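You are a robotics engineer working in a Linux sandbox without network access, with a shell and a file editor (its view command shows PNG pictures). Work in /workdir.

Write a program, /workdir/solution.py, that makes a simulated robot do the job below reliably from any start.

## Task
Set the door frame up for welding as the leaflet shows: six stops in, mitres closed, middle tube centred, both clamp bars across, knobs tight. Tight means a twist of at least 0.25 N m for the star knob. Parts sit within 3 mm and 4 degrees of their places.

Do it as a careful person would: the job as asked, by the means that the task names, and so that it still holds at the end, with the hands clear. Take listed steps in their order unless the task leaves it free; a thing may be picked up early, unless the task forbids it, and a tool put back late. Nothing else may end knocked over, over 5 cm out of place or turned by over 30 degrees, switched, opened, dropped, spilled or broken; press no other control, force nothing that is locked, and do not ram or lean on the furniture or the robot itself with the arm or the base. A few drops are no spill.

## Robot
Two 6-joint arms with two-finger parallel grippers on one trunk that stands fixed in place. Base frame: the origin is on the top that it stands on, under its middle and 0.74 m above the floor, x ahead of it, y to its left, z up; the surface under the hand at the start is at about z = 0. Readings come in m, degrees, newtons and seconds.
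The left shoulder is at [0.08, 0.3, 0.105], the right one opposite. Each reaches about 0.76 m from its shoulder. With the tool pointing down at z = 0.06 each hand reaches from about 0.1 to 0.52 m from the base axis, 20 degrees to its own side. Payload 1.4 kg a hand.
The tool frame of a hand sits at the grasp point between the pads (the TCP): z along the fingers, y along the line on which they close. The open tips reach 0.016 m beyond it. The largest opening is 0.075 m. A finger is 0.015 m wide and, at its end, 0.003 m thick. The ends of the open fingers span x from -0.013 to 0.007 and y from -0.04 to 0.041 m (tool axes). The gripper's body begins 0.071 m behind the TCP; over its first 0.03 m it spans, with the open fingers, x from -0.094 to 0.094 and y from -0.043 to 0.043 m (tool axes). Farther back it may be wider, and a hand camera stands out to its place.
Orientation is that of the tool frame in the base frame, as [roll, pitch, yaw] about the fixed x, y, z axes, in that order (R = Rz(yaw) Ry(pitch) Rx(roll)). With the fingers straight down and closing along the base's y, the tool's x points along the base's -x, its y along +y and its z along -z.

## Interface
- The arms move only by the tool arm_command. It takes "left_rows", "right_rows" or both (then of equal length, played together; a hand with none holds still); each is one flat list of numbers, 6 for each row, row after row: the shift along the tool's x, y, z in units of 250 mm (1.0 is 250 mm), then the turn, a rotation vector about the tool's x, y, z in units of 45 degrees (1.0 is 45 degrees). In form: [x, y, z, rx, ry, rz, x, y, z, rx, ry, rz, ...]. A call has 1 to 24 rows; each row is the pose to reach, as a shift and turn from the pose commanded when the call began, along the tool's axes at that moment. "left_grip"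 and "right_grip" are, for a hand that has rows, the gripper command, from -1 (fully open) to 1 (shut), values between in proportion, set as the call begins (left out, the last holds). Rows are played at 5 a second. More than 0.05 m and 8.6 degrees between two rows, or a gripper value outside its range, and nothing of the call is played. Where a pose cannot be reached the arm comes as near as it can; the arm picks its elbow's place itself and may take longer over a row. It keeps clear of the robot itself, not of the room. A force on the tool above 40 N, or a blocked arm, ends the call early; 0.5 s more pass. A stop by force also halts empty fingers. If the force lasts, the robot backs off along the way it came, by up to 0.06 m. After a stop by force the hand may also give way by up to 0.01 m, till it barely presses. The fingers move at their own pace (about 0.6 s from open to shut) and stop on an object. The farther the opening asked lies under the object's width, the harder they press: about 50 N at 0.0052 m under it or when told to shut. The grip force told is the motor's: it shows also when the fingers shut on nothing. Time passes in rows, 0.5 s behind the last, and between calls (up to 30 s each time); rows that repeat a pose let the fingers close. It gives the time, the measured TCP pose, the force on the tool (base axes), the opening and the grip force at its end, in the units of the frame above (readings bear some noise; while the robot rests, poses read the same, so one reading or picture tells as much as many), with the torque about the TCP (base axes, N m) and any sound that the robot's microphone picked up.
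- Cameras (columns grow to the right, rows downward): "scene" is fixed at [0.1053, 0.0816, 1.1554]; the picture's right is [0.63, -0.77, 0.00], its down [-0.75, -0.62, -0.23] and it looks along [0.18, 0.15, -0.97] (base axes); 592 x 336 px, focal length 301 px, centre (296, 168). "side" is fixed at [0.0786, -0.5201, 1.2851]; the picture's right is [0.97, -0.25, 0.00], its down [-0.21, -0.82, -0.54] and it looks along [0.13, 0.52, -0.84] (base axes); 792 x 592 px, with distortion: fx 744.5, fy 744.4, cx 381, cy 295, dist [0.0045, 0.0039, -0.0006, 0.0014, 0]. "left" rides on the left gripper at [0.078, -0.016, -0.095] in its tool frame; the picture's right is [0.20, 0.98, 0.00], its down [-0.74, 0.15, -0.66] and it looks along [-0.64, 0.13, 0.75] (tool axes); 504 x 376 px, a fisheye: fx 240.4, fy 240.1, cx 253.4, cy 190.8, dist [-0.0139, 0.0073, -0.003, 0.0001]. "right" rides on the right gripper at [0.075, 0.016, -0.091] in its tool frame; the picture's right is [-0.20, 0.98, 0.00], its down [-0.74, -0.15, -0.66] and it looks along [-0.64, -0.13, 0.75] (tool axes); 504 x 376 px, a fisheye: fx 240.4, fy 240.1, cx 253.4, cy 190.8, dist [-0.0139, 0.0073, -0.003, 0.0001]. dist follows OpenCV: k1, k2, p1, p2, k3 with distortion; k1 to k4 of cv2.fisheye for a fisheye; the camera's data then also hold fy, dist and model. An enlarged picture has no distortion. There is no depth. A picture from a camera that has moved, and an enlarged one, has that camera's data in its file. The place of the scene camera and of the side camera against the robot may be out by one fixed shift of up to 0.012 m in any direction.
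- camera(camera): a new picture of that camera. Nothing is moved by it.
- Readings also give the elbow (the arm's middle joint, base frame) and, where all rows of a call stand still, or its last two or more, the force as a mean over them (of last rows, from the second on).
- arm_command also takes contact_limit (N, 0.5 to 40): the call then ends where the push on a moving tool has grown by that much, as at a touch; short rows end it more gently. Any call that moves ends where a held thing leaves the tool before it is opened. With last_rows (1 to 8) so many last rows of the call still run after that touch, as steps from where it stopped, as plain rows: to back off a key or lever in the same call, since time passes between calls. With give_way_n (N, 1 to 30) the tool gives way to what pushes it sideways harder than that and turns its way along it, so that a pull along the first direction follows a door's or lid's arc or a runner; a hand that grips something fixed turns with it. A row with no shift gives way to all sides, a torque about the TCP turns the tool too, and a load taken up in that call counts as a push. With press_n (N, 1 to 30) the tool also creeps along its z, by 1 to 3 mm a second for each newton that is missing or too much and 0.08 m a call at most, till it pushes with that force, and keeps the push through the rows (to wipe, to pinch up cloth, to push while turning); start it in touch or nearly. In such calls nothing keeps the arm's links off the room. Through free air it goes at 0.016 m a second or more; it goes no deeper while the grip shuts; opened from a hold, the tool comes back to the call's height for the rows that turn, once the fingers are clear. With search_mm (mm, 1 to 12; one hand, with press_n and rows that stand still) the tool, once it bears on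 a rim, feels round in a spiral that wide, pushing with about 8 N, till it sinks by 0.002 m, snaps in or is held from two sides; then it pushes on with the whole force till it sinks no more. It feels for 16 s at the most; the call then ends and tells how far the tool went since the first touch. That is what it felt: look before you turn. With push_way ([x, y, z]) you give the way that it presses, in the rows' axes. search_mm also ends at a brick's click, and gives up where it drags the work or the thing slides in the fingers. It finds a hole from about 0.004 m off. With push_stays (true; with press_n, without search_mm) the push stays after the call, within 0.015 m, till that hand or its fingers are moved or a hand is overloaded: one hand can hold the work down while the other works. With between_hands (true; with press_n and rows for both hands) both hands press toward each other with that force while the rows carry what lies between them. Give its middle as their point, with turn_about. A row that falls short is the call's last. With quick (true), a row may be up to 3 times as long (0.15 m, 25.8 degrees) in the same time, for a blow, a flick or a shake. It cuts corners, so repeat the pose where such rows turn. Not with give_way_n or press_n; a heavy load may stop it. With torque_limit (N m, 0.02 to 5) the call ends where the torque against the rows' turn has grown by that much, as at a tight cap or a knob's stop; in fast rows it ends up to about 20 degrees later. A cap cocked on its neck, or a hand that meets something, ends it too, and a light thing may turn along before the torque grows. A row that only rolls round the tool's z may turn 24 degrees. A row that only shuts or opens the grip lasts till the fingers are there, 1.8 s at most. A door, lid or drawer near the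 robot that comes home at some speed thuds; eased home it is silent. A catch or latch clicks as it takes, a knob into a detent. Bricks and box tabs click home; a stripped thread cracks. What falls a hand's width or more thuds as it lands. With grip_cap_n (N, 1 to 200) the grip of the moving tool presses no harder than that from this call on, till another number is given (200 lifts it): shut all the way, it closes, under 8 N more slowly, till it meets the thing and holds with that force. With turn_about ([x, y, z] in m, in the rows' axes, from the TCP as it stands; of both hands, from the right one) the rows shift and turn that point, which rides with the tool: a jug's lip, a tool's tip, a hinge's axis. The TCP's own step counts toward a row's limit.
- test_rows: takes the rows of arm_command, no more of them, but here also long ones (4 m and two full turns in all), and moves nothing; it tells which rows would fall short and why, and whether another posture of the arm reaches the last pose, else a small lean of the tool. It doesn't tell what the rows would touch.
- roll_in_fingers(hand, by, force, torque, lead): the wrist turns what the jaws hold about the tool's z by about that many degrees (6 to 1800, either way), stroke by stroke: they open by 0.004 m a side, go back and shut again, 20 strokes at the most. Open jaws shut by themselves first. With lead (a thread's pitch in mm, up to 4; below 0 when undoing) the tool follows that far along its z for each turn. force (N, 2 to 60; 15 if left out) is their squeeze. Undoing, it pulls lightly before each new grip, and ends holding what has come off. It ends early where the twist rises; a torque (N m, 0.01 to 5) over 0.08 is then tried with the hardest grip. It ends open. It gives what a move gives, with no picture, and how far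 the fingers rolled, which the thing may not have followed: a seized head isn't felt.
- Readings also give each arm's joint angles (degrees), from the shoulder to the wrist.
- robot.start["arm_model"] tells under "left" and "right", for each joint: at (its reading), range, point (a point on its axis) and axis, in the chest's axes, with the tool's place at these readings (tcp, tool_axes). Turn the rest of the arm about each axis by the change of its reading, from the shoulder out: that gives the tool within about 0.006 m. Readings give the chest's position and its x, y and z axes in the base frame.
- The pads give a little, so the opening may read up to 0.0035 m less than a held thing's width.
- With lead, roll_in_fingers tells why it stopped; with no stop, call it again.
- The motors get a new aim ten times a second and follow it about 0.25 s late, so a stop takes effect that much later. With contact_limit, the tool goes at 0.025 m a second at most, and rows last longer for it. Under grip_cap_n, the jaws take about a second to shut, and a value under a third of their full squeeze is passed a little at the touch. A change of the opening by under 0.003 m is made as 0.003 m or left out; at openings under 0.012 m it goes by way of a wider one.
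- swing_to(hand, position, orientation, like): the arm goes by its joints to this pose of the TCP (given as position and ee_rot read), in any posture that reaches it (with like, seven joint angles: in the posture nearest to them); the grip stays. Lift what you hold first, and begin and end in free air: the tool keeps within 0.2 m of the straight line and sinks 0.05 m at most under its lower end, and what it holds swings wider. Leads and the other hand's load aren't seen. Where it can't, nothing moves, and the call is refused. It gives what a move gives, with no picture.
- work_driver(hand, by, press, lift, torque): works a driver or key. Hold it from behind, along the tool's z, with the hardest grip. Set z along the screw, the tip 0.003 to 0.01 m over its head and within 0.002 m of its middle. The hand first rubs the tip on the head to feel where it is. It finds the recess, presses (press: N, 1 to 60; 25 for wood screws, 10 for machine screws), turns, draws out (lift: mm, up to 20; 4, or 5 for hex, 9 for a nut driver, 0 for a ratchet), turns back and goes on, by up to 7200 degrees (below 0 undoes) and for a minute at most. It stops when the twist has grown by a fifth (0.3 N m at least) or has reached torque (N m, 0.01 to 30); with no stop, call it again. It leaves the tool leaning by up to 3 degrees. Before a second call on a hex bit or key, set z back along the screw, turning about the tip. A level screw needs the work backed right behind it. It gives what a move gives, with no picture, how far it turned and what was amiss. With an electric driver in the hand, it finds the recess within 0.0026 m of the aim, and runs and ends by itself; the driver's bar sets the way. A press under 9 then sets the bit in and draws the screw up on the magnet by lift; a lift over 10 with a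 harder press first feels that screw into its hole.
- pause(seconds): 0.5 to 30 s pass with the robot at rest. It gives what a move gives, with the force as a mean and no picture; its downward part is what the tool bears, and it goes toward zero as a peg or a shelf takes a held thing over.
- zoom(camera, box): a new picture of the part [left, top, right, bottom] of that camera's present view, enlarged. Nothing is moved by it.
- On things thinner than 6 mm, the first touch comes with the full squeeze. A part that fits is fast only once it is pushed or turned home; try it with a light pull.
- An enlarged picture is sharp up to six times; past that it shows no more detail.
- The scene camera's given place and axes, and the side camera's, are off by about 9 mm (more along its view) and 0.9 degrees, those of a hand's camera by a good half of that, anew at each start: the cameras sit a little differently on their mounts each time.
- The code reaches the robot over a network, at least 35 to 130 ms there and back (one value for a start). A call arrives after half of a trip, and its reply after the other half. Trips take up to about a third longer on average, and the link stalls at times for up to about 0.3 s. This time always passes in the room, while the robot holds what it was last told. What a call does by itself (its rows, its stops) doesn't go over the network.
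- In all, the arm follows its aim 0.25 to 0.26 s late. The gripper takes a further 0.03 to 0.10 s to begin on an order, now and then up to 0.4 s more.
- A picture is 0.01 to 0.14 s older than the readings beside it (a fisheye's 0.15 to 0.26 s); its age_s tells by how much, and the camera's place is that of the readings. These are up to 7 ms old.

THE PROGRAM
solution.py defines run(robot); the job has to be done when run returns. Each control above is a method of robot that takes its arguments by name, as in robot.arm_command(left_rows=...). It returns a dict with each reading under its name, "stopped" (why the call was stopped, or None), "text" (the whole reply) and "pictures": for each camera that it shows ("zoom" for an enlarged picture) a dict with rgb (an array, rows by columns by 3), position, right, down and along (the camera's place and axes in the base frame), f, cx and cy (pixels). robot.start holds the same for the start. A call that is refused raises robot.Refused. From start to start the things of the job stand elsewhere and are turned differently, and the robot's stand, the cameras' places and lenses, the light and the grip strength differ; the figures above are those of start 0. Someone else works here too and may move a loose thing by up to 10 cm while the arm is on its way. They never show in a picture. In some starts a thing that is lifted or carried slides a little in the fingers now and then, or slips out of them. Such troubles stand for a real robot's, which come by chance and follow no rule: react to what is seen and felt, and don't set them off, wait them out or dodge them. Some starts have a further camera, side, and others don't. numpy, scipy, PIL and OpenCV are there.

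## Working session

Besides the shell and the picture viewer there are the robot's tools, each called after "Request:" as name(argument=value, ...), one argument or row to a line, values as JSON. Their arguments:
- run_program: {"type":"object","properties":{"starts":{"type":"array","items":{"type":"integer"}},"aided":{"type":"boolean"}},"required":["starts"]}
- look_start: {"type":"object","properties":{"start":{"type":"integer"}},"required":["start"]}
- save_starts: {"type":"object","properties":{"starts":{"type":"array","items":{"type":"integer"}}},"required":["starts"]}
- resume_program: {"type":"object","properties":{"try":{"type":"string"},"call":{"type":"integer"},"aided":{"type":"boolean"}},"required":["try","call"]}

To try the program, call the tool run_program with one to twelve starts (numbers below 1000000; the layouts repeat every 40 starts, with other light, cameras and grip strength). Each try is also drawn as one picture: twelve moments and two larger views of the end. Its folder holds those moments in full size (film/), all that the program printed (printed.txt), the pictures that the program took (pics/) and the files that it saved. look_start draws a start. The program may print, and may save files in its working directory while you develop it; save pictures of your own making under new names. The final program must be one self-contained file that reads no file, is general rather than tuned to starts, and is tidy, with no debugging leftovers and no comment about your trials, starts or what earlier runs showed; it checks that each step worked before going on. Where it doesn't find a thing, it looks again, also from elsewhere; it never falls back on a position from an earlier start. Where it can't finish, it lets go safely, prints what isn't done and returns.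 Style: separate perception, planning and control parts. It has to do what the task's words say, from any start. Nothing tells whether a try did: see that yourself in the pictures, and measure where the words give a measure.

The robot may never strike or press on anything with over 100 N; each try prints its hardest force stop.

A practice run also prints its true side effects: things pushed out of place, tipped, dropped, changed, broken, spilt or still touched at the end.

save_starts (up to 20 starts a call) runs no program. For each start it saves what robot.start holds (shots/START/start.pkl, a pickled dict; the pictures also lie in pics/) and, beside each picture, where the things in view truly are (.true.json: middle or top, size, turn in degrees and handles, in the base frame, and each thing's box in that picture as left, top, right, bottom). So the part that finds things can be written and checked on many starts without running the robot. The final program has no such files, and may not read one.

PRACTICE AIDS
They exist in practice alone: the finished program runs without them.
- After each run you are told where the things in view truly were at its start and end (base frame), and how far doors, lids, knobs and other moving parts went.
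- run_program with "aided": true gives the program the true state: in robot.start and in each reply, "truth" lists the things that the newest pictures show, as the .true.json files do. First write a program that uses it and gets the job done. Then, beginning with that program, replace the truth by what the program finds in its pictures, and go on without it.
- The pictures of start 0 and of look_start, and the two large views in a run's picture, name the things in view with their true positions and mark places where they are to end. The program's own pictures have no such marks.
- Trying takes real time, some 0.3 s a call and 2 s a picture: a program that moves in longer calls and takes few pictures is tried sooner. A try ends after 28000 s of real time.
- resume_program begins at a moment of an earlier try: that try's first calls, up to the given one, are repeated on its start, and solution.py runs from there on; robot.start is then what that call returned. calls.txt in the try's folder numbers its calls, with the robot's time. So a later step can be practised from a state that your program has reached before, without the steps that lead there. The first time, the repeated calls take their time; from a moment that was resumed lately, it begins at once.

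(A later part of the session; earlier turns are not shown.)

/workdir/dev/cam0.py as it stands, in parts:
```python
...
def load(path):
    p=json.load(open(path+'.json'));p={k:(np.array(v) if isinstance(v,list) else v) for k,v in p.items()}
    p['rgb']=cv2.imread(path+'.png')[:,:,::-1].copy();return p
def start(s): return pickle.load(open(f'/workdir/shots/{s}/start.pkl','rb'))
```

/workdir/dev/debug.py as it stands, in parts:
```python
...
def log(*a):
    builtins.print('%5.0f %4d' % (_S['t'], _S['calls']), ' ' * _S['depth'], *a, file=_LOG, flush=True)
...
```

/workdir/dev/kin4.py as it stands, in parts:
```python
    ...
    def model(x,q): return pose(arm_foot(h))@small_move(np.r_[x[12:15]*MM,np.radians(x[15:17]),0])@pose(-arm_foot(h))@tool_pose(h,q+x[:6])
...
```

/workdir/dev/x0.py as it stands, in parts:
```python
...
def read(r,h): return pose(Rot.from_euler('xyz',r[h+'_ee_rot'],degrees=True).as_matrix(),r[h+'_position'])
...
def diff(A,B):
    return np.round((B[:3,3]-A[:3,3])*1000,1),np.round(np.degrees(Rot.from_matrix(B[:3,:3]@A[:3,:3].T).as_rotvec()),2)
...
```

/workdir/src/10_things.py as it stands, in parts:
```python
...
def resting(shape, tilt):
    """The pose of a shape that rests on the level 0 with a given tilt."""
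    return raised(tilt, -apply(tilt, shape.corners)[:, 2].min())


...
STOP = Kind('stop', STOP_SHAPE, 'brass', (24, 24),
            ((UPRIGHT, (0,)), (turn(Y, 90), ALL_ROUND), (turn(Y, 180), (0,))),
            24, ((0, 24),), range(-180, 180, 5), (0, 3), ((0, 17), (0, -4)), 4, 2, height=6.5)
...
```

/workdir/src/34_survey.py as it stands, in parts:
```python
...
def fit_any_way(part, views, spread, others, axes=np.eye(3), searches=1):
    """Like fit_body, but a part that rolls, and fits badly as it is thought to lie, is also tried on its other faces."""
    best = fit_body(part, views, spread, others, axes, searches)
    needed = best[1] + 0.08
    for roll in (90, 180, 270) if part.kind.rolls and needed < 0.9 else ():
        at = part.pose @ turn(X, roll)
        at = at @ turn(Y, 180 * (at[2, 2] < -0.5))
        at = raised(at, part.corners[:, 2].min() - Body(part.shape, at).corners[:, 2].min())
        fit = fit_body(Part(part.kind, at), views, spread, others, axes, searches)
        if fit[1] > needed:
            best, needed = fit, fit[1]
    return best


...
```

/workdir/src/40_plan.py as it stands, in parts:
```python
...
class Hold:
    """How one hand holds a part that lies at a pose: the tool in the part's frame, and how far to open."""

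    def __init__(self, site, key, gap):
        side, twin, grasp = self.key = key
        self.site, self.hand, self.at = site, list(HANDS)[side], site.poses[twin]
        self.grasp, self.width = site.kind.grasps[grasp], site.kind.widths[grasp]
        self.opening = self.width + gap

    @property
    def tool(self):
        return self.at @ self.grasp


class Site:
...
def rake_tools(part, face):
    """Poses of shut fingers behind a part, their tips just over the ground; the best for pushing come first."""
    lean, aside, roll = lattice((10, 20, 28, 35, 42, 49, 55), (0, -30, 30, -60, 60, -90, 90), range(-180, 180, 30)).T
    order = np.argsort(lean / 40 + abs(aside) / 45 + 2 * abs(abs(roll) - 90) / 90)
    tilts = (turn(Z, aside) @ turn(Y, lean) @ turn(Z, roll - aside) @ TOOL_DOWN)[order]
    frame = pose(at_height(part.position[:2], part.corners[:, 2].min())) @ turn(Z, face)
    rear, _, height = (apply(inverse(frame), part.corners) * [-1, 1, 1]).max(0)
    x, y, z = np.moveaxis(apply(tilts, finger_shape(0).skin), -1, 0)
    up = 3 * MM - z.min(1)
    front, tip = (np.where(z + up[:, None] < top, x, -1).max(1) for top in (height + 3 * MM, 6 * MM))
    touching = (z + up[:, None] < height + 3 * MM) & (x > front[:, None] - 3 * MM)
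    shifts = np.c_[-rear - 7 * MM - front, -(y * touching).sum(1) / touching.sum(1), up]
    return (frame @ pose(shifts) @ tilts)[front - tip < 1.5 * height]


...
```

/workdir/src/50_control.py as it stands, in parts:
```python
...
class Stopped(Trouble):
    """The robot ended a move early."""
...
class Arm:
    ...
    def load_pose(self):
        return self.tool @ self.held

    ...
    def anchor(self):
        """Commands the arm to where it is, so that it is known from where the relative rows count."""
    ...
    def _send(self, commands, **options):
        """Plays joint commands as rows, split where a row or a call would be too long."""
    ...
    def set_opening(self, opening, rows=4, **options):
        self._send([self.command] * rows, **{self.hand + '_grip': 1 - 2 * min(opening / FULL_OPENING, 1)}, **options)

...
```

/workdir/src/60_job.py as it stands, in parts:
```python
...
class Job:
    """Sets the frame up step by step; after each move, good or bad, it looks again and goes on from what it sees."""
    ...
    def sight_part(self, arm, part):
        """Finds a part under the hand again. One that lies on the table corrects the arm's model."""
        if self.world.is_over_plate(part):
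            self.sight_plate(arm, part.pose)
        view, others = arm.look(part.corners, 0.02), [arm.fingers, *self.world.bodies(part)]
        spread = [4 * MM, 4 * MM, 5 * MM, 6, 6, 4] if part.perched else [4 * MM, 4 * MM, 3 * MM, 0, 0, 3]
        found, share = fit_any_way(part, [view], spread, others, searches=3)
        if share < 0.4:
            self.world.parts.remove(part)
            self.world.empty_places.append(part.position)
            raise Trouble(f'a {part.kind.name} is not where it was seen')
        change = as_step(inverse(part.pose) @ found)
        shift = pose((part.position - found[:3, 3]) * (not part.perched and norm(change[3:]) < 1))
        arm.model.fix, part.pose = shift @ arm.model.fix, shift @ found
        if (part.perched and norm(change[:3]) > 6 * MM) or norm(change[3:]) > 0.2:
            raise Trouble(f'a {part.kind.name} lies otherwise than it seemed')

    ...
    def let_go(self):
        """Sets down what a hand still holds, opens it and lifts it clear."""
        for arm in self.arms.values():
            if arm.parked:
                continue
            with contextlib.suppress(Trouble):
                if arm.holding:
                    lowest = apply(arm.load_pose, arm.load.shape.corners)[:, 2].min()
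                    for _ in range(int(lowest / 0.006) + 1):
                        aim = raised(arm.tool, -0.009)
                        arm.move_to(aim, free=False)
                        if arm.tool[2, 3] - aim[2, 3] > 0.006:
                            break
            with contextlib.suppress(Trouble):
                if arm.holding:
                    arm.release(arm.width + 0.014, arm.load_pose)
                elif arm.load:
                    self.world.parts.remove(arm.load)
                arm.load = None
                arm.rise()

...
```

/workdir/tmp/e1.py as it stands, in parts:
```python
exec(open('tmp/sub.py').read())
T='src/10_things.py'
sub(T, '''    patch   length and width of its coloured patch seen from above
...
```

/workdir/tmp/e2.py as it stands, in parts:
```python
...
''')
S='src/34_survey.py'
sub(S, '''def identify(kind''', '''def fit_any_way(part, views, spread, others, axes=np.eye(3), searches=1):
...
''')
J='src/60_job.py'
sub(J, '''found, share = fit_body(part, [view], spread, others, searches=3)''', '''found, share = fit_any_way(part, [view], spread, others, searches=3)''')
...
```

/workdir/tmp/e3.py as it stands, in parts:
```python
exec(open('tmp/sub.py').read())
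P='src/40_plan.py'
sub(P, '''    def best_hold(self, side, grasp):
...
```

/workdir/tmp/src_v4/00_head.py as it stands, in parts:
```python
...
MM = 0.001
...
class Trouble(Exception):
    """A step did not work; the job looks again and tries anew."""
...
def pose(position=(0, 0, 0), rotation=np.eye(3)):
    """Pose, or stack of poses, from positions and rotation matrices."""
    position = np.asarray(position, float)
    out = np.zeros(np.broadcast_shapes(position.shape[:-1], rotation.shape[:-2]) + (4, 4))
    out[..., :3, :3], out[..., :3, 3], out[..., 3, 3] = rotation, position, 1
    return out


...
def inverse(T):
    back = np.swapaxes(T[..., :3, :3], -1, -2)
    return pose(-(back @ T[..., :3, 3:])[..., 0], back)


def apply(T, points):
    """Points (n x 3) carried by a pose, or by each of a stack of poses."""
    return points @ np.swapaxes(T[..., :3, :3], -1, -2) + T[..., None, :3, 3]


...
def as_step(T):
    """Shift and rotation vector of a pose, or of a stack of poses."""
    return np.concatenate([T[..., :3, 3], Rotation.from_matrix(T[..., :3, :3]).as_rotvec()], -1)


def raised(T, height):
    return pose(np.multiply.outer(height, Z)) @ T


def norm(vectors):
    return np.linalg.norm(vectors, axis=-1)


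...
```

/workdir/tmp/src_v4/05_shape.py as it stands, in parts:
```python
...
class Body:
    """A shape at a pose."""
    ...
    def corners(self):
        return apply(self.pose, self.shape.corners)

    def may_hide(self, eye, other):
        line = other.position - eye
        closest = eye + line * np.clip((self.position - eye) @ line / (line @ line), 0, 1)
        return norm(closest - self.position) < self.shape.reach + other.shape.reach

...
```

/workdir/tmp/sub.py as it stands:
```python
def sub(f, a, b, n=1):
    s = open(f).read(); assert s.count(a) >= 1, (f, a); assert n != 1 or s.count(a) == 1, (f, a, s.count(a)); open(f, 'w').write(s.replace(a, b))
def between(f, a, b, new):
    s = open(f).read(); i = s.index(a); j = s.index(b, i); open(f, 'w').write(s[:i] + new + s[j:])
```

```bash
cd /workdir && python3 - <<'EOF'
exec(open('tmp/sub.py').read())
sub('src/05_shape.py', '''    def may_hide(''', '''    @property
    def bottom(self):
        return self.corners[:, 2].min()

    def may_hide(''')
sub('src/10_things.py', "return raised(tilt, -apply(tilt, shape.corners)[:, 2].min())", "return raised(tilt, -Body(shape, tilt).bottom)")
sub('src/34_survey.py', "part.corners[:, 2].min() - Body(part.shape, at).corners[:, 2].min()", "part.bottom - Body(part.shape, at).bottom")
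sub('src/40_plan.py', "part.corners[:, 2].min()", "part.bottom")
J='src/60_job.py'
sub(J, "lowest = apply(arm.load_pose, arm.load.shape.corners)[:, 2].min()\n                    for _ in range(int(lowest / 0.006) + 1):", "for _ in range(int(Body(arm.load.shape, arm.load_pose).bottom / 0.006) + 1):")
between(J, '''        change = as_step(inverse(part.pose) @ found)
''', '''            raise Trouble(f'a {part.kind.name} lies otherwise''', '''        shift = np.r_[(part.position - found[:3, 3])[:2], part.bottom - Body(part.shape, found).bottom]
        shift = pose(shift * (not part.perched))
        change = as_step(inverse(part.pose) @ shift @ found)
        arm.model.fix, part.pose = shift @ arm.model.fix, shift @ found
        if norm(change[:3]) > 6 * MM or norm(change[3:]) > 0.2:
''')
EOF
cat > dev/drop.py <<'EOF'
# fault injection: lets go of carried things now and then
_S['maxprints'] = 25
_D = dict(left=3, rng=None, mode=None)
def _drop(arm):
    _D['left'] -= 1; _D['mode'] = None
    log('PRINT DROP', arm.load.kind.name, (arm.load_pose[:3, 3] * 1e3).round())
    arm.set_opening(arm.width + 0.008, rows=2); arm._send([arm.command] * 3); arm.set_opening(0); arm.anchor(); raise Stopped('the held thing left the tool')
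_carry0 = Job.carry
def _carry(self, start, goal):
    if _D['rng'] is None: _D['rng'] = np.random.default_rng(int(abs(self.arms['left'].model.zero).sum() * 1e6))
    rng = _D['rng']; kind = start.site.kind
    _D['mode'] = rng.choice(['way', 'hover', 'low'], p=[.5, .3, .2]) if _D['left'] and goal.site.seat and rng.uniform() < (0.1 if kind is STOP else 0.27) else None
    try: return _carry0(self, start, goal)
    finally: _D['mode'] = None
Job.carry = _carry
_travel0 = Job.travel
def _travel(self, arm, q):
    if arm.load and _D['mode'] == 'way':
        f = arm.follow
        def cut(path, **k):
            del arm.follow; P = np.r_[[arm.q], path]; L = np.r_[0, np.cumsum(abs(np.diff(P, axis=0)).max(1) + 1e-6)]; s = _D['rng'].uniform(.55, 1) * L[-1]
            f(list(P[1:][L[1:] < s]) + [np.array([np.interp(s, L, c) for c in P.T])]); _drop(arm)
        arm.follow = cut
    _travel0(self, arm, q)
    if arm.load and _D['mode'] == 'hover': _drop(arm)
Job.travel = _travel
_guide0 = Job.guide
def _guide(self, arm, at, slack):
    if _D['mode'] == 'low': _drop(arm)
    return _guide0(self, arm, at, slack)
Job.guide = _guide
EOF
./b.sh dev/drop.py; grep -h -i "left the\|leaves\|slip" runs/0[23]*/log.txt | cut -c1-220 | sort -k4 | head -30
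```

```text
2439 solution.py
  767  750  PRINT Looking again: stopped in row 10 (left hand): the held thing left the tool; the commanded pose is now the measured one.
  825  668  PRINT Looking again: stopped in row 10 (right hand): the held thing left the tool; the commanded pose is now the measured one.
  480  511  PRINT Looking again: stopped in row 11 (left hand): the held thing left the tool; the commanded pose is now the measured one.
  441  331  PRINT Looking again: stopped in row 11 (right hand): the held thing left the tool; the commanded pose is now the measured one.
 1371 1146  PRINT Looking again: stopped in row 16 (right hand): the held thing left the tool; the commanded pose is now the measured one.
 2090 1411  PRINT Looking again: stopped in row 5 (left hand): the held thing left the tool; the commanded pose is now the measured one.
  187  119  PRINT Looking again: stopped in row 6 (left hand): the held thing left the tool; the commanded pose is now the measured one.
  557  418  PRINT Looking again: stopped in row 6 (left hand): the held thing left the tool; the commanded pose is now the measured one.
  594  437  PRINT Looking again: stopped in row 6 (left hand): the held thing left the tool; the commanded pose is now the measured one.
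  777  562  PRINT Looking again: stopped in row 6 (left hand): the held thing left the tool; the commanded pose is now the measured one.
 1039 1006  PRINT Looking again: stopped in row 6 (left hand): the held thing left the tool; the commanded pose is now the measured one.
  209  168  PRINT Looking again: stopped in row 6 (right hand): the held thing left the tool; the commanded pose is now the measured one.
  430  341  PRINT Looking again: stopped in row 6 (right hand): the held thing left the tool; the commanded pose is now the measured one.
  444  356  PRINT Looking again: stopped in row 6 (right hand): the held thing left the tool; the commanded pose is now the measured one.
  472  381  PRINT Looking again: stopped in row 6 (right hand): the held thing left the tool; the commanded pose is now the measured one.
  592  487  PRINT Looking again: stopped in row 6 (right hand): the held thing left the tool; the commanded pose is now the measured one.
 1096  916  PRINT Looking again: stopped in row 6 (right hand): the held thing left the tool; the commanded pose is now the measured one.
 1118  913  PRINT Looking again: stopped in row 6 (right hand): the held thing left the tool; the commanded pose is now the measured one.
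  630  680  PRINT Looking again: stopped in row 7 (left hand): the held thing left the tool; the commanded pose is now the measured one.
  969  714  PRINT Looking again: stopped in row 7 (left hand): the held thing left the tool; the commanded pose is now the measured one.
 1195  941  PRINT Looking again: stopped in row 7 (right hand): the held thing left the tool; the commanded pose is now the measured one.
 1695 1404  PRINT Looking again: stopped in row 7 (right hand): the held thing left the tool; the commanded pose is now the measured one.
 1305 1078  PRINT Looking again: stopped in row 9 (left hand): the held thing left the tool; the commanded pose is now the measured one.
  766  749   STOPPED stopped in row 10 (left hand): the held thing left the tool; the commanded pose is now the measured one
  825  668   STOPPED stopped in row 10 (right hand): the held thing left the tool; the commanded pose is now the measured one
  479  510   STOPPED stopped in row 11 (left hand): the held thing left the tool; the commanded pose is now the measured one
  441  330   STOPPED stopped in row 11 (right hand): the held thing left the tool; the commanded pose is now the measured one
 2106 1406    STOPPED stopped in row 15 (left hand): the held thing left the tool; the commanded pose is now the measured one
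 2213 1675    STOPPED stopped in row 15 (right hand): the held thing left the tool; the commanded pose is now the measured one
 1371 1146   STOPPED stopped in row 16 (right hand): the held thing left the tool; the commanded pose is now the measured one
```

Request:
run_program(
  starts=[32,33,34,36,37,38,39,4,25,1,2,3],
  aided=true,
)

```text
start 32: the program ran to its end; ended at 2148 s after 1454 calls; force stops 0; side effects: none; picture: runs/036_start32/film.png
truly, at the start (base frame, m): round stop middle [0.133, 0.045, 0.021], turned 15.0 degrees; round stop middle [0.199, 0.015, 0.021], turned -10.0 degrees; round stop middle [0.199, 0.172, 0.021], turned 95.0 degrees; round stop middle [0.155, -0.11, 0.021], turned 89.0 degrees; round stop middle [0.138, 0.106, 0.021], turned 15.0 degrees; round stop middle [0.113, -0.146, 0.021], turned -89.0 degrees; long frame tube middle [0.479, 0.582, 0.01], turned 117.0 degrees; long frame tube middle [0.382, 0.583, 0.01], turned -90.0 degrees; short frame tube middle [0.33, 0.497, 0.01], turned -103.0 degrees; short frame tube middle [0.162, 0.505, 0.01], turned 41.0 degrees; middle tube middle [0.228, 0.615, 0.01], turned -85.0 degrees; clamp bar middle [0.512, 0.115, 0.006], turned 13.0 degrees; clamp bar middle [0.437, -0.166, 0.006], turned 13.0 degrees; star knob middle [0.28, -0.175, 0.015], turned -9.0 degrees; star knob middle [0.645, -0.036, 0.015], turned -140.0 degrees; door frame leaflet middle [0.669, 0.326, 0.133], turned -87.0 degrees
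truly, at the end (base frame, m): round stop middle [0.425, 0.175, 0.03], turned 149.0 degrees; round stop middle [0.275, 0.175, 0.03], turned -56.0 degrees; round stop middle [0.275, 0.325, 0.03], turned 94.0 degrees; round stop middle [0.325, 0.125, 0.03], turned -91.0 degrees; round stop middle [0.425, 0.325, 0.03], turned 150.0 degrees; round stop middle [0.375, 0.375, 0.03], turned 105.0 degrees; long frame tube middle [0.297, 0.251, 0.034], turned -90.0 degrees; long frame tube middle [0.403, 0.25, 0.034], turned 90.0 degrees; short frame tube middle [0.35, 0.352, 0.034], turned -180.0 degrees; short frame tube middle [0.349, 0.148, 0.034], turned 0.0 degrees; middle tube middle [0.351, 0.25, 0.034], turned 180.0 degrees; clamp bar middle [0.349, 0.3, 0.05], turned 90.0 degrees; clamp bar middle [0.349, 0.2, 0.05], turned 90.0 degrees; star knob middle [0.35, 0.3, 0.07], turned 36.0 degrees; star knob middle [0.35, 0.2, 0.07], turned -106.0 degrees
Looking again: the held thing left the tool.
The door frame is set up.

start 33: the program ran to its end; ended at 2619 s after 1992 calls; force stops 0; side effects: none; picture: runs/036_start33/film.png
truly, at the start (base frame, m): round stop middle [0.179, -0.08, 0.021], turned 161.0 degrees; round stop middle [0.142, 0.252, 0.021], turned 129.0 degrees; round stop middle [0.15, 0.071, 0.021], turned -125.0 degrees; round stop middle [0.232, 0.116, 0.021], turned 32.0 degrees; round stop middle [0.052, 0.119, 0.021], turned -118.0 degrees; round stop middle [0.226, -0.132, 0.021], turned 94.0 degrees; long frame tube middle [0.478, 0.544, 0.01], turned 78.0 degrees; long frame tube middle [0.389, 0.565, 0.01], turned -87.0 degrees; short frame tube middle [0.329, 0.533, 0.01], turned 94.0 degrees; short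 frame tube middle [0.183, 0.47, 0.01], turned -104.0 degrees; middle tube middle [0.221, 0.661, 0.01], turned -73.0 degrees; clamp bar middle [0.5, 0.319, 0.006], turned 13.0 degrees; clamp bar middle [0.541, 0.017, 0.006], turned -105.0 degrees; star knob middle [0.325, -0.192, 0.015], turned 171.0 degrees; star knob middle [0.458, -0.12, 0.015], turned 83.0 degrees; door frame leaflet middle [0.656, 0.331, 0.133], turned -85.0 degrees
truly, at the end (base frame, m): round stop middle [0.275, 0.175, 0.03], turned 159.0 degrees; round stop middle [0.375, 0.375, 0.03], turned -169.0 degrees; round stop middle [0.275, 0.325, 0.03], turned -35.0 degrees; round stop middle [0.425, 0.325, 0.03], turned -161.0 degrees; round stop middle [0.325, 0.125, 0.03], turned -59.0 degrees; round stop middle [0.425, 0.175, 0.03], turned 140.0 degrees; long frame tube middle [0.403, 0.25, 0.034], turned 90.0 degrees; long frame tube middle [0.297, 0.249, 0.034], turned 90.0 degrees; short frame tube middle [0.351, 0.147, 0.034], turned 0.0 degrees; short frame tube middle [0.35, 0.353, 0.034], turned -179.0 degrees; middle tube middle [0.35, 0.25, 0.034], turned 179.0 degrees; clamp bar middle [0.351, 0.2, 0.05], turned -90.0 degrees; clamp bar middle [0.349, 0.3, 0.05], turned -91.0 degrees; star knob middle [0.35, 0.3, 0.07], turned -175.0 degrees; star knob middle [0.35, 0.2, 0.07], turned -169.0 degrees
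Looking again: the held thing left the tool.
Looking again: a stop is not where it was seen.
Looking again: a stop is not where it was seen.
Looking again: the held thing left the tool.
Looking again: the held thing left the tool.
The door frame is set up.

start 34: the program ran to its end; ended at 3024 s after 2298 calls; force stops 0; side effects: none; picture: runs/036_start34/film.png
truly, at the start (base frame, m): round stop middle [0.426, -0.189, 0.021], turned 127.0 degrees; round stop middle [0.138, -0.361, 0.021], turned 11.0 degrees; round stop middle [0.47, -0.416, 0.021], turned 49.0 degrees; round stop middle [0.396, -0.072, 0.021], turned 65.0 degrees; round stop middle [0.094, -0.024, 0.021], turned -42.0 degrees; round stop middle [0.231, -0.291, 0.012], turned -178.0 degrees; long frame tube middle [0.391, 0.275, 0.01], turned 67.0 degrees; long frame tube middle [0.286, 0.217, 0.01], turned -84.0 degrees; short frame tube middle [0.23, 0.186, 0.01], turned -91.0 degrees; short frame tube middle [0.078, 0.126, 0.01], turned 147.0 degrees; middle tube middle [0.403, 0.119, 0.01], turned -37.0 degrees; clamp bar middle [0.368, -0.299, 0.006], turned -87.0 degrees; clamp bar middle [0.463, -0.36, 0.006], turned 86.0 degrees; star knob middle [0.567, -0.444, 0.015], turned 54.0 degrees; star knob middle [0.343, -0.377, 0.015], turned -59.0 degrees; door frame leaflet middle [0.566, -0.092, 0.133], turned -87.0 degrees
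truly, at the end (base frame, m): round stop middle [0.325, -0.025, 0.03], turned 173.0 degrees; round stop middle [0.325, -0.175, 0.03], turned 86.0 degrees; round stop middle [0.175, -0.025, 0.03], turned -40.0 degrees; round stop middle [0.175, -0.175, 0.03], turned -38.0 degrees; round stop middle [0.275, 0.025, 0.03], turned -43.0 degrees; round stop middle [0.225, -0.225, 0.03], turned 176.0 degrees; long frame tube middle [0.303, -0.101, 0.034], turned 90.0 degrees; long frame tube middle [0.197, -0.101, 0.034], turned 90.0 degrees; short frame tube middle [0.25, 0.002, 0.034], turned -179.0 degrees; short frame tube middle [0.25, -0.202, 0.034], turned 0.0 degrees; middle tube middle [0.25, -0.101, 0.034], turned 0.0 degrees; clamp bar middle [0.25, -0.149, 0.05], turned -90.0 degrees; clamp bar middle [0.25, -0.05, 0.05], turned 90.0 degrees; star knob middle [0.25, -0.05, 0.07], turned 151.0 degrees; star knob middle [0.25, -0.15, 0.07], turned -149.0 degrees
Looking again: a stop is not where it was seen.
Looking again: a stop is not where it was seen.
Looking again: a stop has slid too far in the fingers.
Looking again: the held thing left the tool.
Looking again: the held thing left the tool.
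Looking again: the held thing left the tool.
The door frame is set up.

start 36: the program ran to its end; ended at 2571 s after 1755 calls; force stops 0; side effects: none; picture: runs/036_start36/film.png
truly, at the start (base frame, m): round stop middle [0.313, -0.659, 0.021], turned 83.0 degrees; round stop middle [0.118, -0.488, 0.021], turned 104.0 degrees; round stop middle [0.178, -0.5, 0.021], turned -176.0 degrees; round stop middle [0.222, -0.516, 0.021], turned -66.0 degrees; round stop middle [0.478, -0.488, 0.021], turned -76.0 degrees; round stop middle [0.392, -0.471, 0.021], turned -58.0 degrees; long frame tube middle [0.496, 0.168, 0.01], turned -115.0 degrees; long frame tube middle [0.38, 0.083, 0.01], turned -91.0 degrees; short frame tube middle [0.315, 0.026, 0.01], turned -86.0 degrees; short frame tube middle [0.117, -0.122, 0.01], turned -83.0 degrees; middle tube middle [0.196, 0.139, 0.01], turned -124.0 degrees; clamp bar middle [0.491, -0.209, 0.006], turned -172.0 degrees; clamp bar middle [0.441, -0.588, 0.006], turned -100.0 degrees; star knob middle [0.598, -0.641, 0.015], turned -46.0 degrees; star knob middle [0.48, -0.416, 0.015], turned -54.0 degrees
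truly, at the end (base frame, m): round stop middle [0.325, -0.375, 0.03], turned -82.0 degrees; round stop middle [0.275, -0.175, 0.03], turned -79.0 degrees; round stop middle [0.425, -0.325, 0.03], turned -131.0 degrees; round stop middle [0.425, -0.175, 0.03], turned 159.0 degrees; round stop middle [0.375, -0.125, 0.03], turned -45.0 degrees; round stop middle [0.275, -0.325, 0.03], turned -102.0 degrees; long frame tube middle [0.402, -0.251, 0.034], turned 91.0 degrees; long frame tube middle [0.297, -0.25, 0.034], turned -90.0 degrees; short frame tube middle [0.349, -0.352, 0.034], turned 0.0 degrees; short frame tube middle [0.349, -0.148, 0.034], turned -180.0 degrees; middle tube middle [0.349, -0.25, 0.034], turned -179.0 degrees; clamp bar middle [0.35, -0.3, 0.05], turned 90.0 degrees; clamp bar middle [0.349, -0.2, 0.05], turned -90.0 degrees; star knob middle [0.35, -0.3, 0.07], turned 94.0 degrees; star knob middle [0.35, -0.2, 0.07], turned -22.0 degrees
Looking again: the held thing left the tool.
Looking again: the held thing left the tool.
Looking again: the held thing left the tool.
Looking again: a short tube lies otherwise than it seemed.
Looking again: a clamp bar is not where it was seen.
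The door frame is set up.

start 37: the program ran to its end; ended at 1204 s after 1001 calls; force stops 0; side effects: none; picture: runs/036_start37/film.png
truly, at the start (base frame, m): round stop middle [0.096, 0.052, 0.021], turned -148.0 degrees; round stop middle [0.081, -0.068, 0.021], turned -50.0 degrees; round stop middle [0.198, -0.143, 0.021], turned -149.0 degrees; round stop middle [0.191, -0.049, 0.021], turned -79.0 degrees; round stop middle [0.208, 0.107, 0.021], turned 164.0 degrees; round stop middle [0.575, -0.038, 0.021], turned 116.0 degrees; long frame tube middle [0.495, 0.531, 0.01], turned 87.0 degrees; long frame tube middle [0.41, 0.603, 0.01], turned -89.0 degrees; short frame tube middle [0.335, 0.568, 0.01], turned -96.0 degrees; short frame tube middle [0.268, 0.549, 0.01], turned -86.0 degrees; middle tube middle [0.143, 0.665, 0.01], turned 10.0 degrees; clamp bar middle [0.399, 0.055, 0.006], turned -81.0 degrees; clamp bar middle [0.467, -0.175, 0.006], turned -23.0 degrees; star knob middle [0.456, -0.015, 0.015], turned -65.0 degrees; star knob middle [0.502, 0.133, 0.015], turned 22.0 degrees; door frame leaflet middle [0.655, 0.257, 0.133], turned -91.0 degrees
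truly, at the end (base frame, m): round stop middle [0.275, 0.175, 0.03], turned 106.0 degrees; round stop middle [0.425, 0.325, 0.03], turned 56.0 degrees; round stop middle [0.292, -0.041, 0.032], turned 120.0 degrees; round stop middle [0.325, 0.125, 0.03], turned 116.0 degrees; round stop middle [0.275, 0.325, 0.03], turned 119.0 degrees; round stop middle [0.375, 0.375, 0.03], turned 166.0 degrees; long frame tube middle [0.495, 0.531, 0.01], turned 87.0 degrees; long frame tube middle [0.41, 0.603, 0.01], turned -89.0 degrees; short frame tube middle [0.335, 0.568, 0.01], turned -96.0 degrees; short frame tube middle [0.268, 0.549, 0.01], turned -86.0 degrees; middle tube middle [0.143, 0.665, 0.01], turned 10.0 degrees; clamp bar middle [0.399, 0.055, 0.006], turned -81.0 degrees; clamp bar middle [0.467, -0.175, 0.006], turned -23.0 degrees; star knob middle [0.456, -0.015, 0.015], turned -65.0 degrees; star knob middle [0.502, 0.133, 0.015], turned 22.0 degrees
Looking again: the held thing left the tool.
Looking again: stopped in row 9 (left hand): the held thing left the tool; the commanded pose is now the measured one.
Looking again: a stop was not found.
Looking again: the held thing left the tool.
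Looking again: a stop lies otherwise than it seemed.
Looking again: a stop was not found.
Not done: no stop at E4; no long tube at row 4; no long tube at row 1; no short tube at column A; no short tube at column F; no middle tube at the middle; no clamp bar at the left stud; no clamp bar at the right stud; no star knob at the left stud; no star knob at the right stud.

start 38: the program ran to its end; ended at 3363 s after 3038 calls; force stops 0; side effects: none; picture: runs/036_start38/film.png
truly, at the start (base frame, m): round stop middle [0.212, -0.036, 0.021], turned 78.0 degrees; round stop middle [0.205, 0.05, 0.021], turned 26.0 degrees; round stop middle [0.54, 0.098, 0.021], turned -33.0 degrees; round stop middle [0.219, -0.178, 0.021], turned 131.0 degrees; round stop middle [0.29, -0.045, 0.021], turned -26.0 degrees; round stop middle [0.45, -0.271, 0.021], turned -113.0 degrees; long frame tube middle [0.601, 0.489, 0.01], turned 67.0 degrees; long frame tube middle [0.463, 0.381, 0.01], turned -75.0 degrees; short frame tube middle [0.214, 0.349, 0.01], turned 31.0 degrees; short frame tube middle [0.233, 0.442, 0.01], turned 7.0 degrees; middle tube middle [0.311, 0.548, 0.01], turned 85.0 degrees; clamp bar middle [0.446, -0.078, 0.006], turned -82.0 degrees; clamp bar middle [0.5, -0.232, 0.006], turned -178.0 degrees; star knob middle [0.499, 0.01, 0.015], turned 25.0 degrees; star knob middle [0.396, -0.184, 0.015], turned -40.0 degrees; door frame leaflet middle [0.677, 0.098, 0.133], turned -89.0 degrees
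truly, at the end (base frame, m): round stop middle [0.425, 0.225, 0.03], turned 153.0 degrees; round stop middle [0.275, 0.225, 0.03], turned 25.0 degrees; round stop middle [0.375, 0.275, 0.03], turned -16.0 degrees; round stop middle [0.325, 0.025, 0.03], turned -109.0 degrees; round stop middle [0.275, 0.075, 0.03], turned 140.0 degrees; round stop middle [0.425, 0.075, 0.03], turned -51.0 degrees; long frame tube middle [0.403, 0.151, 0.034], turned -90.0 degrees; long frame tube middle [0.297, 0.149, 0.034], turned -90.0 degrees; short frame tube middle [0.349, 0.251, 0.034], turned -180.0 degrees; short frame tube middle [0.35, 0.049, 0.034], turned 0.0 degrees; middle tube middle [0.351, 0.15, 0.034], turned 0.0 degrees; clamp bar middle [0.349, 0.2, 0.05], turned -90.0 degrees; clamp bar middle [0.35, 0.099, 0.05], turned 90.0 degrees; star knob middle [0.35, 0.1, 0.07], turned 42.0 degrees; star knob middle [0.35, 0.2, 0.07], turned -110.0 degrees
Looking again: stopped in row 8 (left hand): the held thing left the tool; the commanded pose is now the measured one.
Looking again: the held thing left the tool.
Looking again: the held thing left the tool.
Looking again: the held thing left the tool.
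Looking again: stopped in row 6 (left hand): the held thing left the tool; the commanded pose is now the measured one.
Looking again: a star knob is not where it was seen.
Looking again: a star knob is not where it was seen.
Looking again: no free way for the arm.
Looking again: a star knob is not where it was seen.
Looking again: a star knob is not where it was seen.
Looking again: a star knob is not where it was seen.
Looking again: a star knob is not where it was seen.
The door frame is set up.

start 39: the program ran to its end; ended at 686 s after 593 calls; force stops 0; side effects: none; picture: runs/036_start39/film.png
truly, at the start (base frame, m): round stop middle [0.209, -0.105, 0.021], turned 89.0 degrees; round stop middle [0.167, -0.216, 0.021], turned -10.0 degrees; round stop middle [0.147, 0.004, 0.021], turned -145.0 degrees; round stop middle [0.283, -0.043, 0.021], turned -52.0 degrees; round stop middle [0.223, 0.002, 0.021], turned -135.0 degrees; round stop middle [0.094, 0.024, 0.021], turned 12.0 degrees; long frame tube middle [0.452, 0.5, 0.01], turned 94.0 degrees; long frame tube middle [0.403, 0.484, 0.01], turned -87.0 degrees; short frame tube middle [0.321, 0.433, 0.01], turned -85.0 degrees; short frame tube middle [0.186, 0.419, 0.01], turned -159.0 degrees; middle tube middle [0.275, 0.611, 0.01], turned -87.0 degrees; clamp bar middle [0.515, -0.06, 0.006], turned 134.0 degrees; clamp bar middle [0.441, -0.288, 0.006], turned -179.0 degrees; star knob middle [0.391, -0.176, 0.015], turned 100.0 degrees; star knob middle [0.506, -0.219, 0.015], turned 35.0 degrees
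truly, at the end (base frame, m): round stop middle [0.325, 0.025, 0.03], turned -15.0 degrees; round stop middle [0.425, 0.075, 0.03], turned 139.0 degrees; round stop middle [0.425, 0.225, 0.03], turned -100.0 degrees; round stop middle [0.275, 0.225, 0.03], turned 113.0 degrees; round stop middle [0.275, 0.075, 0.03], turned 30.0 degrees; round stop middle [0.475, 0.154, 0.012], turned 148.0 degrees; long frame tube middle [0.452, 0.5, 0.01], turned 94.0 degrees; long frame tube middle [0.403, 0.484, 0.01], turned -87.0 degrees; short frame tube middle [0.321, 0.433, 0.01], turned -85.0 degrees; short frame tube middle [0.186, 0.419, 0.01], turned -159.0 degrees; middle tube middle [0.275, 0.611, 0.01], turned -87.0 degrees; clamp bar middle [0.515, -0.06, 0.006], turned 134.0 degrees; clamp bar middle [0.441, -0.288, 0.006], turned -179.0 degrees; star knob middle [0.391, -0.176, 0.015], turned 100.0 degrees; star knob middle [0.506, -0.219, 0.015], turned 35.0 degrees
Looking again: the held thing left the tool.
Looking again: the held thing left the tool.
Not done: no stop at A3; no long tube at row 4; no long tube at row 1; no short tube at column A; no short tube at column F; no middle tube at the middle; no clamp bar at the left stud; no clamp bar at the right stud; no star knob at the left stud; no star knob at the right stud.

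start 4: the program ran to its end; ended at 2110 s after 1388 calls; force stops 0; side effects: none; picture: runs/036_start4/film.png
truly, at the start (base frame, m): round stop middle [0.172, -0.084, 0.021], turned 127.0 degrees; round stop middle [0.213, -0.029, 0.021], turned 98.0 degrees; round stop middle [0.12, -0.076, 0.021], turned -158.0 degrees; round stop middle [0.12, 0.101, 0.021], turned -88.0 degrees; round stop middle [0.191, 0.201, 0.021], turned 158.0 degrees; round stop middle [0.502, -0.127, 0.021], turned -100.0 degrees; long frame tube middle [0.448, 0.577, 0.01], turned 86.0 degrees; long frame tube middle [0.39, 0.56, 0.01], turned -90.0 degrees; short frame tube middle [0.336, 0.529, 0.01], turned -87.0 degrees; short frame tube middle [0.103, 0.508, 0.01], turned -105.0 degrees; middle tube middle [0.311, 0.703, 0.01], turned 170.0 degrees; clamp bar middle [0.588, -0.078, 0.006], turned 17.0 degrees; clamp bar middle [0.464, -0.054, 0.006], turned -88.0 degrees; star knob middle [0.332, -0.126, 0.015], turned -35.0 degrees; star knob middle [0.415, 0.02, 0.015], turned -38.0 degrees; door frame leaflet middle [0.615, 0.29, 0.133], turned -100.0 degrees
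truly, at the end (base frame, m): round stop middle [0.425, 0.175, 0.03], turned -66.0 degrees; round stop middle [0.425, 0.325, 0.03], turned 51.0 degrees; round stop middle [0.325, 0.125, 0.03], turned -53.0 degrees; round stop middle [0.275, 0.175, 0.03], turned -12.0 degrees; round stop middle [0.275, 0.325, 0.03], turned 157.0 degrees; round stop middle [0.375, 0.375, 0.03], turned -34.0 degrees; long frame tube middle [0.297, 0.25, 0.034], turned -90.0 degrees; long frame tube middle [0.403, 0.25, 0.034], turned 90.0 degrees; short frame tube middle [0.35, 0.352, 0.034], turned -180.0 degrees; short frame tube middle [0.35, 0.148, 0.034], turned 0.0 degrees; middle tube middle [0.349, 0.249, 0.034], turned 0.0 degrees; clamp bar middle [0.35, 0.2, 0.05], turned 90.0 degrees; clamp bar middle [0.35, 0.3, 0.05], turned -90.0 degrees; star knob middle [0.35, 0.3, 0.07], turned 27.0 degrees; star knob middle [0.35, 0.2, 0.07], turned -31.0 degrees
Looking again: the held thing left the tool.
Looking again: the held thing left the tool.
Looking again: the held thing left the tool.
Looking again: a clamp bar is not where it was seen.
Looking again: a star knob is not where it was seen.
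The door frame is set up.

start 25: the program ran to its end; ended at 4877 s after 3900 calls; force stops 0; side effects: none; picture: runs/036_start25/film.png
truly, at the start (base frame, m): round stop middle [0.195, -0.029, 0.021], turned -96.0 degrees; round stop middle [0.128, -0.401, 0.021], turned -176.0 degrees; round stop middle [0.202, -0.254, 0.021], turned -78.0 degrees; round stop middle [0.401, -0.379, 0.021], turned -69.0 degrees; round stop middle [0.152, -0.255, 0.021], turned 87.0 degrees; round stop middle [0.382, -0.614, 0.021], turned -95.0 degrees; long frame tube middle [0.546, 0.223, 0.01], turned 41.0 degrees; long frame tube middle [0.386, 0.164, 0.01], turned -88.0 degrees; short frame tube middle [0.33, 0.12, 0.01], turned -90.0 degrees; short frame tube middle [0.199, 0.115, 0.01], turned -92.0 degrees; middle tube middle [0.512, 0.048, 0.01], turned 17.0 degrees; clamp bar middle [0.44, -0.583, 0.006], turned 176.0 degrees; clamp bar middle [0.477, -0.458, 0.006], turned -58.0 degrees; star knob middle [0.289, -0.525, 0.015], turned 109.0 degrees; star knob middle [0.504, -0.357, 0.015], turned -74.0 degrees
truly, at the end (base frame, m): round stop middle [0.275, -0.075, 0.03], turned 124.0 degrees; round stop middle [0.375, -0.025, 0.03], turned -24.0 degrees; round stop middle [0.425, -0.225, 0.03], turned 11.0 degrees; round stop middle [0.275, -0.225, 0.03], turned -109.0 degrees; round stop middle [0.425, -0.075, 0.03], turned -101.0 degrees; round stop middle [0.325, -0.275, 0.03], turned 78.0 degrees; long frame tube middle [0.404, -0.152, 0.034], turned 90.0 degrees; long frame tube middle [0.297, -0.15, 0.034], turned -90.0 degrees; short frame tube middle [0.349, -0.252, 0.034], turned 0.0 degrees; short frame tube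 middle [0.351, -0.048, 0.034], turned -179.0 degrees; middle tube middle [0.351, -0.15, 0.034], turned 0.0 degrees; clamp bar middle [0.349, -0.1, 0.05], turned -90.0 degrees; clamp bar middle [0.35, -0.2, 0.05], turned 90.0 degrees; star knob middle [0.35, -0.1, 0.07], turned -145.0 degrees; star knob middle [0.35, -0.2, 0.07], turned -143.0 degrees
Looking again: the held thing left the tool.
Looking again: stopped in row 10 (right hand): the held thing left the tool; the commanded pose is now the measured one.
Looking again: the held thing left the tool.
Looking again: a short tube lies otherwise than it seemed.
Looking again: the held thing left the tool.
Looking again: a clamp bar lies otherwise than it seemed.
The door frame is set up.

start 1: the program ran to its end; ended at 2520 s after 1750 calls; force stops 0; side effects: none; picture: runs/036_start1/film.png
truly, at the start (base frame, m): round stop middle [0.183, -0.385, 0.021], turned 55.0 degrees; round stop middle [0.177, -0.251, 0.021], turned 174.0 degrees; round stop middle [0.19, -0.206, 0.021], turned -176.0 degrees; round stop middle [0.316, -0.148, 0.012], turned 1.0 degrees; round stop middle [0.182, 0.116, 0.021], turned -107.0 degrees; round stop middle [0.376, -0.376, 0.021], turned 94.0 degrees; long frame tube middle [0.467, 0.415, 0.01], turned 74.0 degrees; long frame tube middle [0.392, 0.377, 0.01], turned -88.0 degrees; short frame tube middle [0.33, 0.32, 0.01], turned -90.0 degrees; short frame tube middle [0.156, 0.213, 0.01], turned 56.0 degrees; middle tube middle [0.227, 0.479, 0.01], turned -97.0 degrees; clamp bar middle [0.454, -0.161, 0.006], turned 116.0 degrees; clamp bar middle [0.43, -0.257, 0.006], turned -107.0 degrees; star knob middle [0.518, -0.343, 0.015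], turned -55.0 degrees; star knob middle [0.446, -0.348, 0.015], turned -135.0 degrees; door frame leaflet middle [0.67, 0.0, 0.133], turned -90.0 degrees
truly, at the end (base frame, m): round stop middle [0.375, 0.175, 0.03], turned -146.0 degrees; round stop middle [0.325, -0.075, 0.03], turned -67.0 degrees; round stop middle [0.425, -0.025, 0.03], turned 150.0 degrees; round stop middle [0.425, 0.125, 0.03], turned 146.0 degrees; round stop middle [0.275, 0.125, 0.03], turned -153.0 degrees; round stop middle [0.275, -0.025, 0.03], turned 47.0 degrees; long frame tube middle [0.297, 0.05, 0.034], turned -90.0 degrees; long frame tube middle [0.403, 0.05, 0.034], turned 90.0 degrees; short frame tube middle [0.35, 0.152, 0.034], turned -180.0 degrees; short frame tube middle [0.349, -0.053, 0.046], turned 1.0 degrees; middle tube middle [0.351, 0.05, 0.034], turned 0.0 degrees; clamp bar middle [0.35, 0.0, 0.05], turned 90.0 degrees; clamp bar middle [0.35, 0.1, 0.05], turned -90.0 degrees; star knob middle [0.35, 0.1, 0.07], turned 38.0 degrees; star knob middle [0.35, 0.0, 0.07], turned -64.0 degrees
Looking again: a stop is not where it was seen.
Looking again: stopped in row 6 (right hand): the held thing left the tool; the commanded pose is now the measured one.
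Looking again: stopped in row 6 (left hand): the held thing left the tool; the commanded pose is now the measured one.
Looking again: the held thing left the tool.
Looking again: the held thing left the tool.
Looking again: the held thing left the tool.
Looking again: a middle tube lies otherwise than it seemed.
The door frame is set up.

start 2: the program ran to its end; ended at 2514 s after 1655 calls; force stops 0; side effects: none; picture: runs/036_start2/film.png
truly, at the start (base frame, m): round stop middle [0.218, -0.355, 0.021], turned 75.0 degrees; round stop middle [0.206, -0.288, 0.021], turned -35.0 degrees; round stop middle [0.088, -0.116, 0.021], turned -110.0 degrees; round stop middle [0.188, 0.065, 0.021], turned -74.0 degrees; round stop middle [0.154, 0.007, 0.021], turned 120.0 degrees; round stop middle [0.293, -0.423, 0.021], turned -80.0 degrees; long frame tube middle [0.45, 0.332, 0.01], turned 102.0 degrees; long frame tube middle [0.379, 0.3, 0.01], turned -89.0 degrees; short frame tube middle [0.258, 0.228, 0.01], turned -150.0 degrees; short frame tube middle [0.211, 0.502, 0.01], turned 26.0 degrees; middle tube middle [0.178, 0.333, 0.01], turned -48.0 degrees; clamp bar middle [0.586, -0.292, 0.006], turned 44.0 degrees; clamp bar middle [0.456, -0.247, 0.006], turned 21.0 degrees; star knob middle [0.489, -0.456, 0.015], turned -61.0 degrees; star knob middle [0.464, -0.347, 0.015], turned 171.0 degrees; door frame leaflet middle [0.67, 0.034, 0.133], turned -87.0 degrees
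truly, at the end (base frame, m): round stop middle [0.425, -0.075, 0.03], turned -44.0 degrees; round stop middle [0.325, -0.125, 0.03], turned -4.0 degrees; round stop middle [0.375, 0.125, 0.03], turned -94.0 degrees; round stop middle [0.275, 0.075, 0.03], turned -74.0 degrees; round stop middle [0.275, -0.075, 0.03], turned 99.0 degrees; round stop middle [0.425, 0.075, 0.03], turned 161.0 degrees; long frame tube middle [0.403, 0.0, 0.034], turned 90.0 degrees; long frame tube middle [0.297, 0.001, 0.034], turned -90.0 degrees; short frame tube middle [0.35, 0.104, 0.034], turned 179.0 degrees; short frame tube middle [0.35, -0.103, 0.034], turned 0.0 degrees; middle tube middle [0.349, 0.001, 0.034], turned -1.0 degrees; clamp bar middle [0.35, 0.05, 0.05], turned -90.0 degrees; clamp bar middle [0.349, -0.05, 0.05], turned -90.0 degrees; star knob middle [0.35, 0.05, 0.07], turned -145.0 degrees; star knob middle [0.35, -0.05, 0.07], turned -148.0 degrees
Looking again: the held thing left the tool.
Looking again: the held thing left the tool.
Looking again: a clamp bar lies otherwise than it seemed.
Looking again: the held thing left the tool.
The door frame is set up.

start 3: the program ran to its end; ended at 2483 s after 1729 calls; force stops 0; side effects: none; picture: runs/036_start3/film.png
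truly, at the start (base frame, m): round stop middle [0.474, -0.397, 0.021], turned -45.0 degrees; round stop middle [0.407, -0.573, 0.021], turned -84.0 degrees; round stop middle [0.124, -0.399, 0.021], turned 157.0 degrees; round stop middle [0.159, -0.155, 0.021], turned -177.0 degrees; round stop middle [0.21, -0.309, 0.021], turned 3.0 degrees; round stop middle [0.397, -0.406, 0.021], turned 174.0 degrees; long frame tube middle [0.557, 0.166, 0.01], turned -69.0 degrees; long frame tube middle [0.418, 0.15, 0.01], turned 70.0 degrees; short frame tube middle [0.321, 0.145, 0.01], turned -98.0 degrees; short frame tube middle [0.151, 0.132, 0.01], turned -110.0 degrees; middle tube middle [0.24, 0.047, 0.01], turned -160.0 degrees; clamp bar middle [0.504, -0.253, 0.006], turned 157.0 degrees; clamp bar middle [0.564, -0.478, 0.006], turned 81.0 degrees; star knob middle [0.247, -0.57, 0.015], turned 25.0 degrees; star knob middle [0.458, -0.642, 0.015], turned 56.0 degrees
truly, at the end (base frame, m): round stop middle [0.325, -0.275, 0.03], turned -180.0 degrees; round stop middle [0.425, -0.225, 0.03], turned -174.0 degrees; round stop middle [0.375, -0.025, 0.03], turned -69.0 degrees; round stop middle [0.275, -0.075, 0.03], turned 78.0 degrees; round stop middle [0.425, -0.075, 0.03], turned -142.0 degrees; round stop middle [0.275, -0.225, 0.03], turned 172.0 degrees; long frame tube middle [0.403, -0.15, 0.034], turned 90.0 degrees; long frame tube middle [0.297, -0.15, 0.034], turned 90.0 degrees; short frame tube middle [0.351, -0.252, 0.034], turned 0.0 degrees; short frame tube middle [0.35, -0.047, 0.034], turned -180.0 degrees; middle tube middle [0.349, -0.15, 0.034], turned -180.0 degrees; clamp bar middle [0.35, -0.1, 0.05], turned 90.0 degrees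; clamp bar middle [0.35, -0.199, 0.05], turned 90.0 degrees; star knob middle [0.35, -0.2, 0.07], turned -93.0 degrees; star knob middle [0.35, -0.1, 0.07], turned 102.0 degrees
Looking again: the held thing left the tool.
Looking again: the held thing left the tool.
Looking again: stopped in row 8 (left hand): the held thing left the tool; the commanded pose is now the measured one.
Looking again: stopped in row 6 (right hand): the held thing left the tool; the commanded pose is now the measured one.
Looking again: the held thing left the tool.
The door frame is set up.
```

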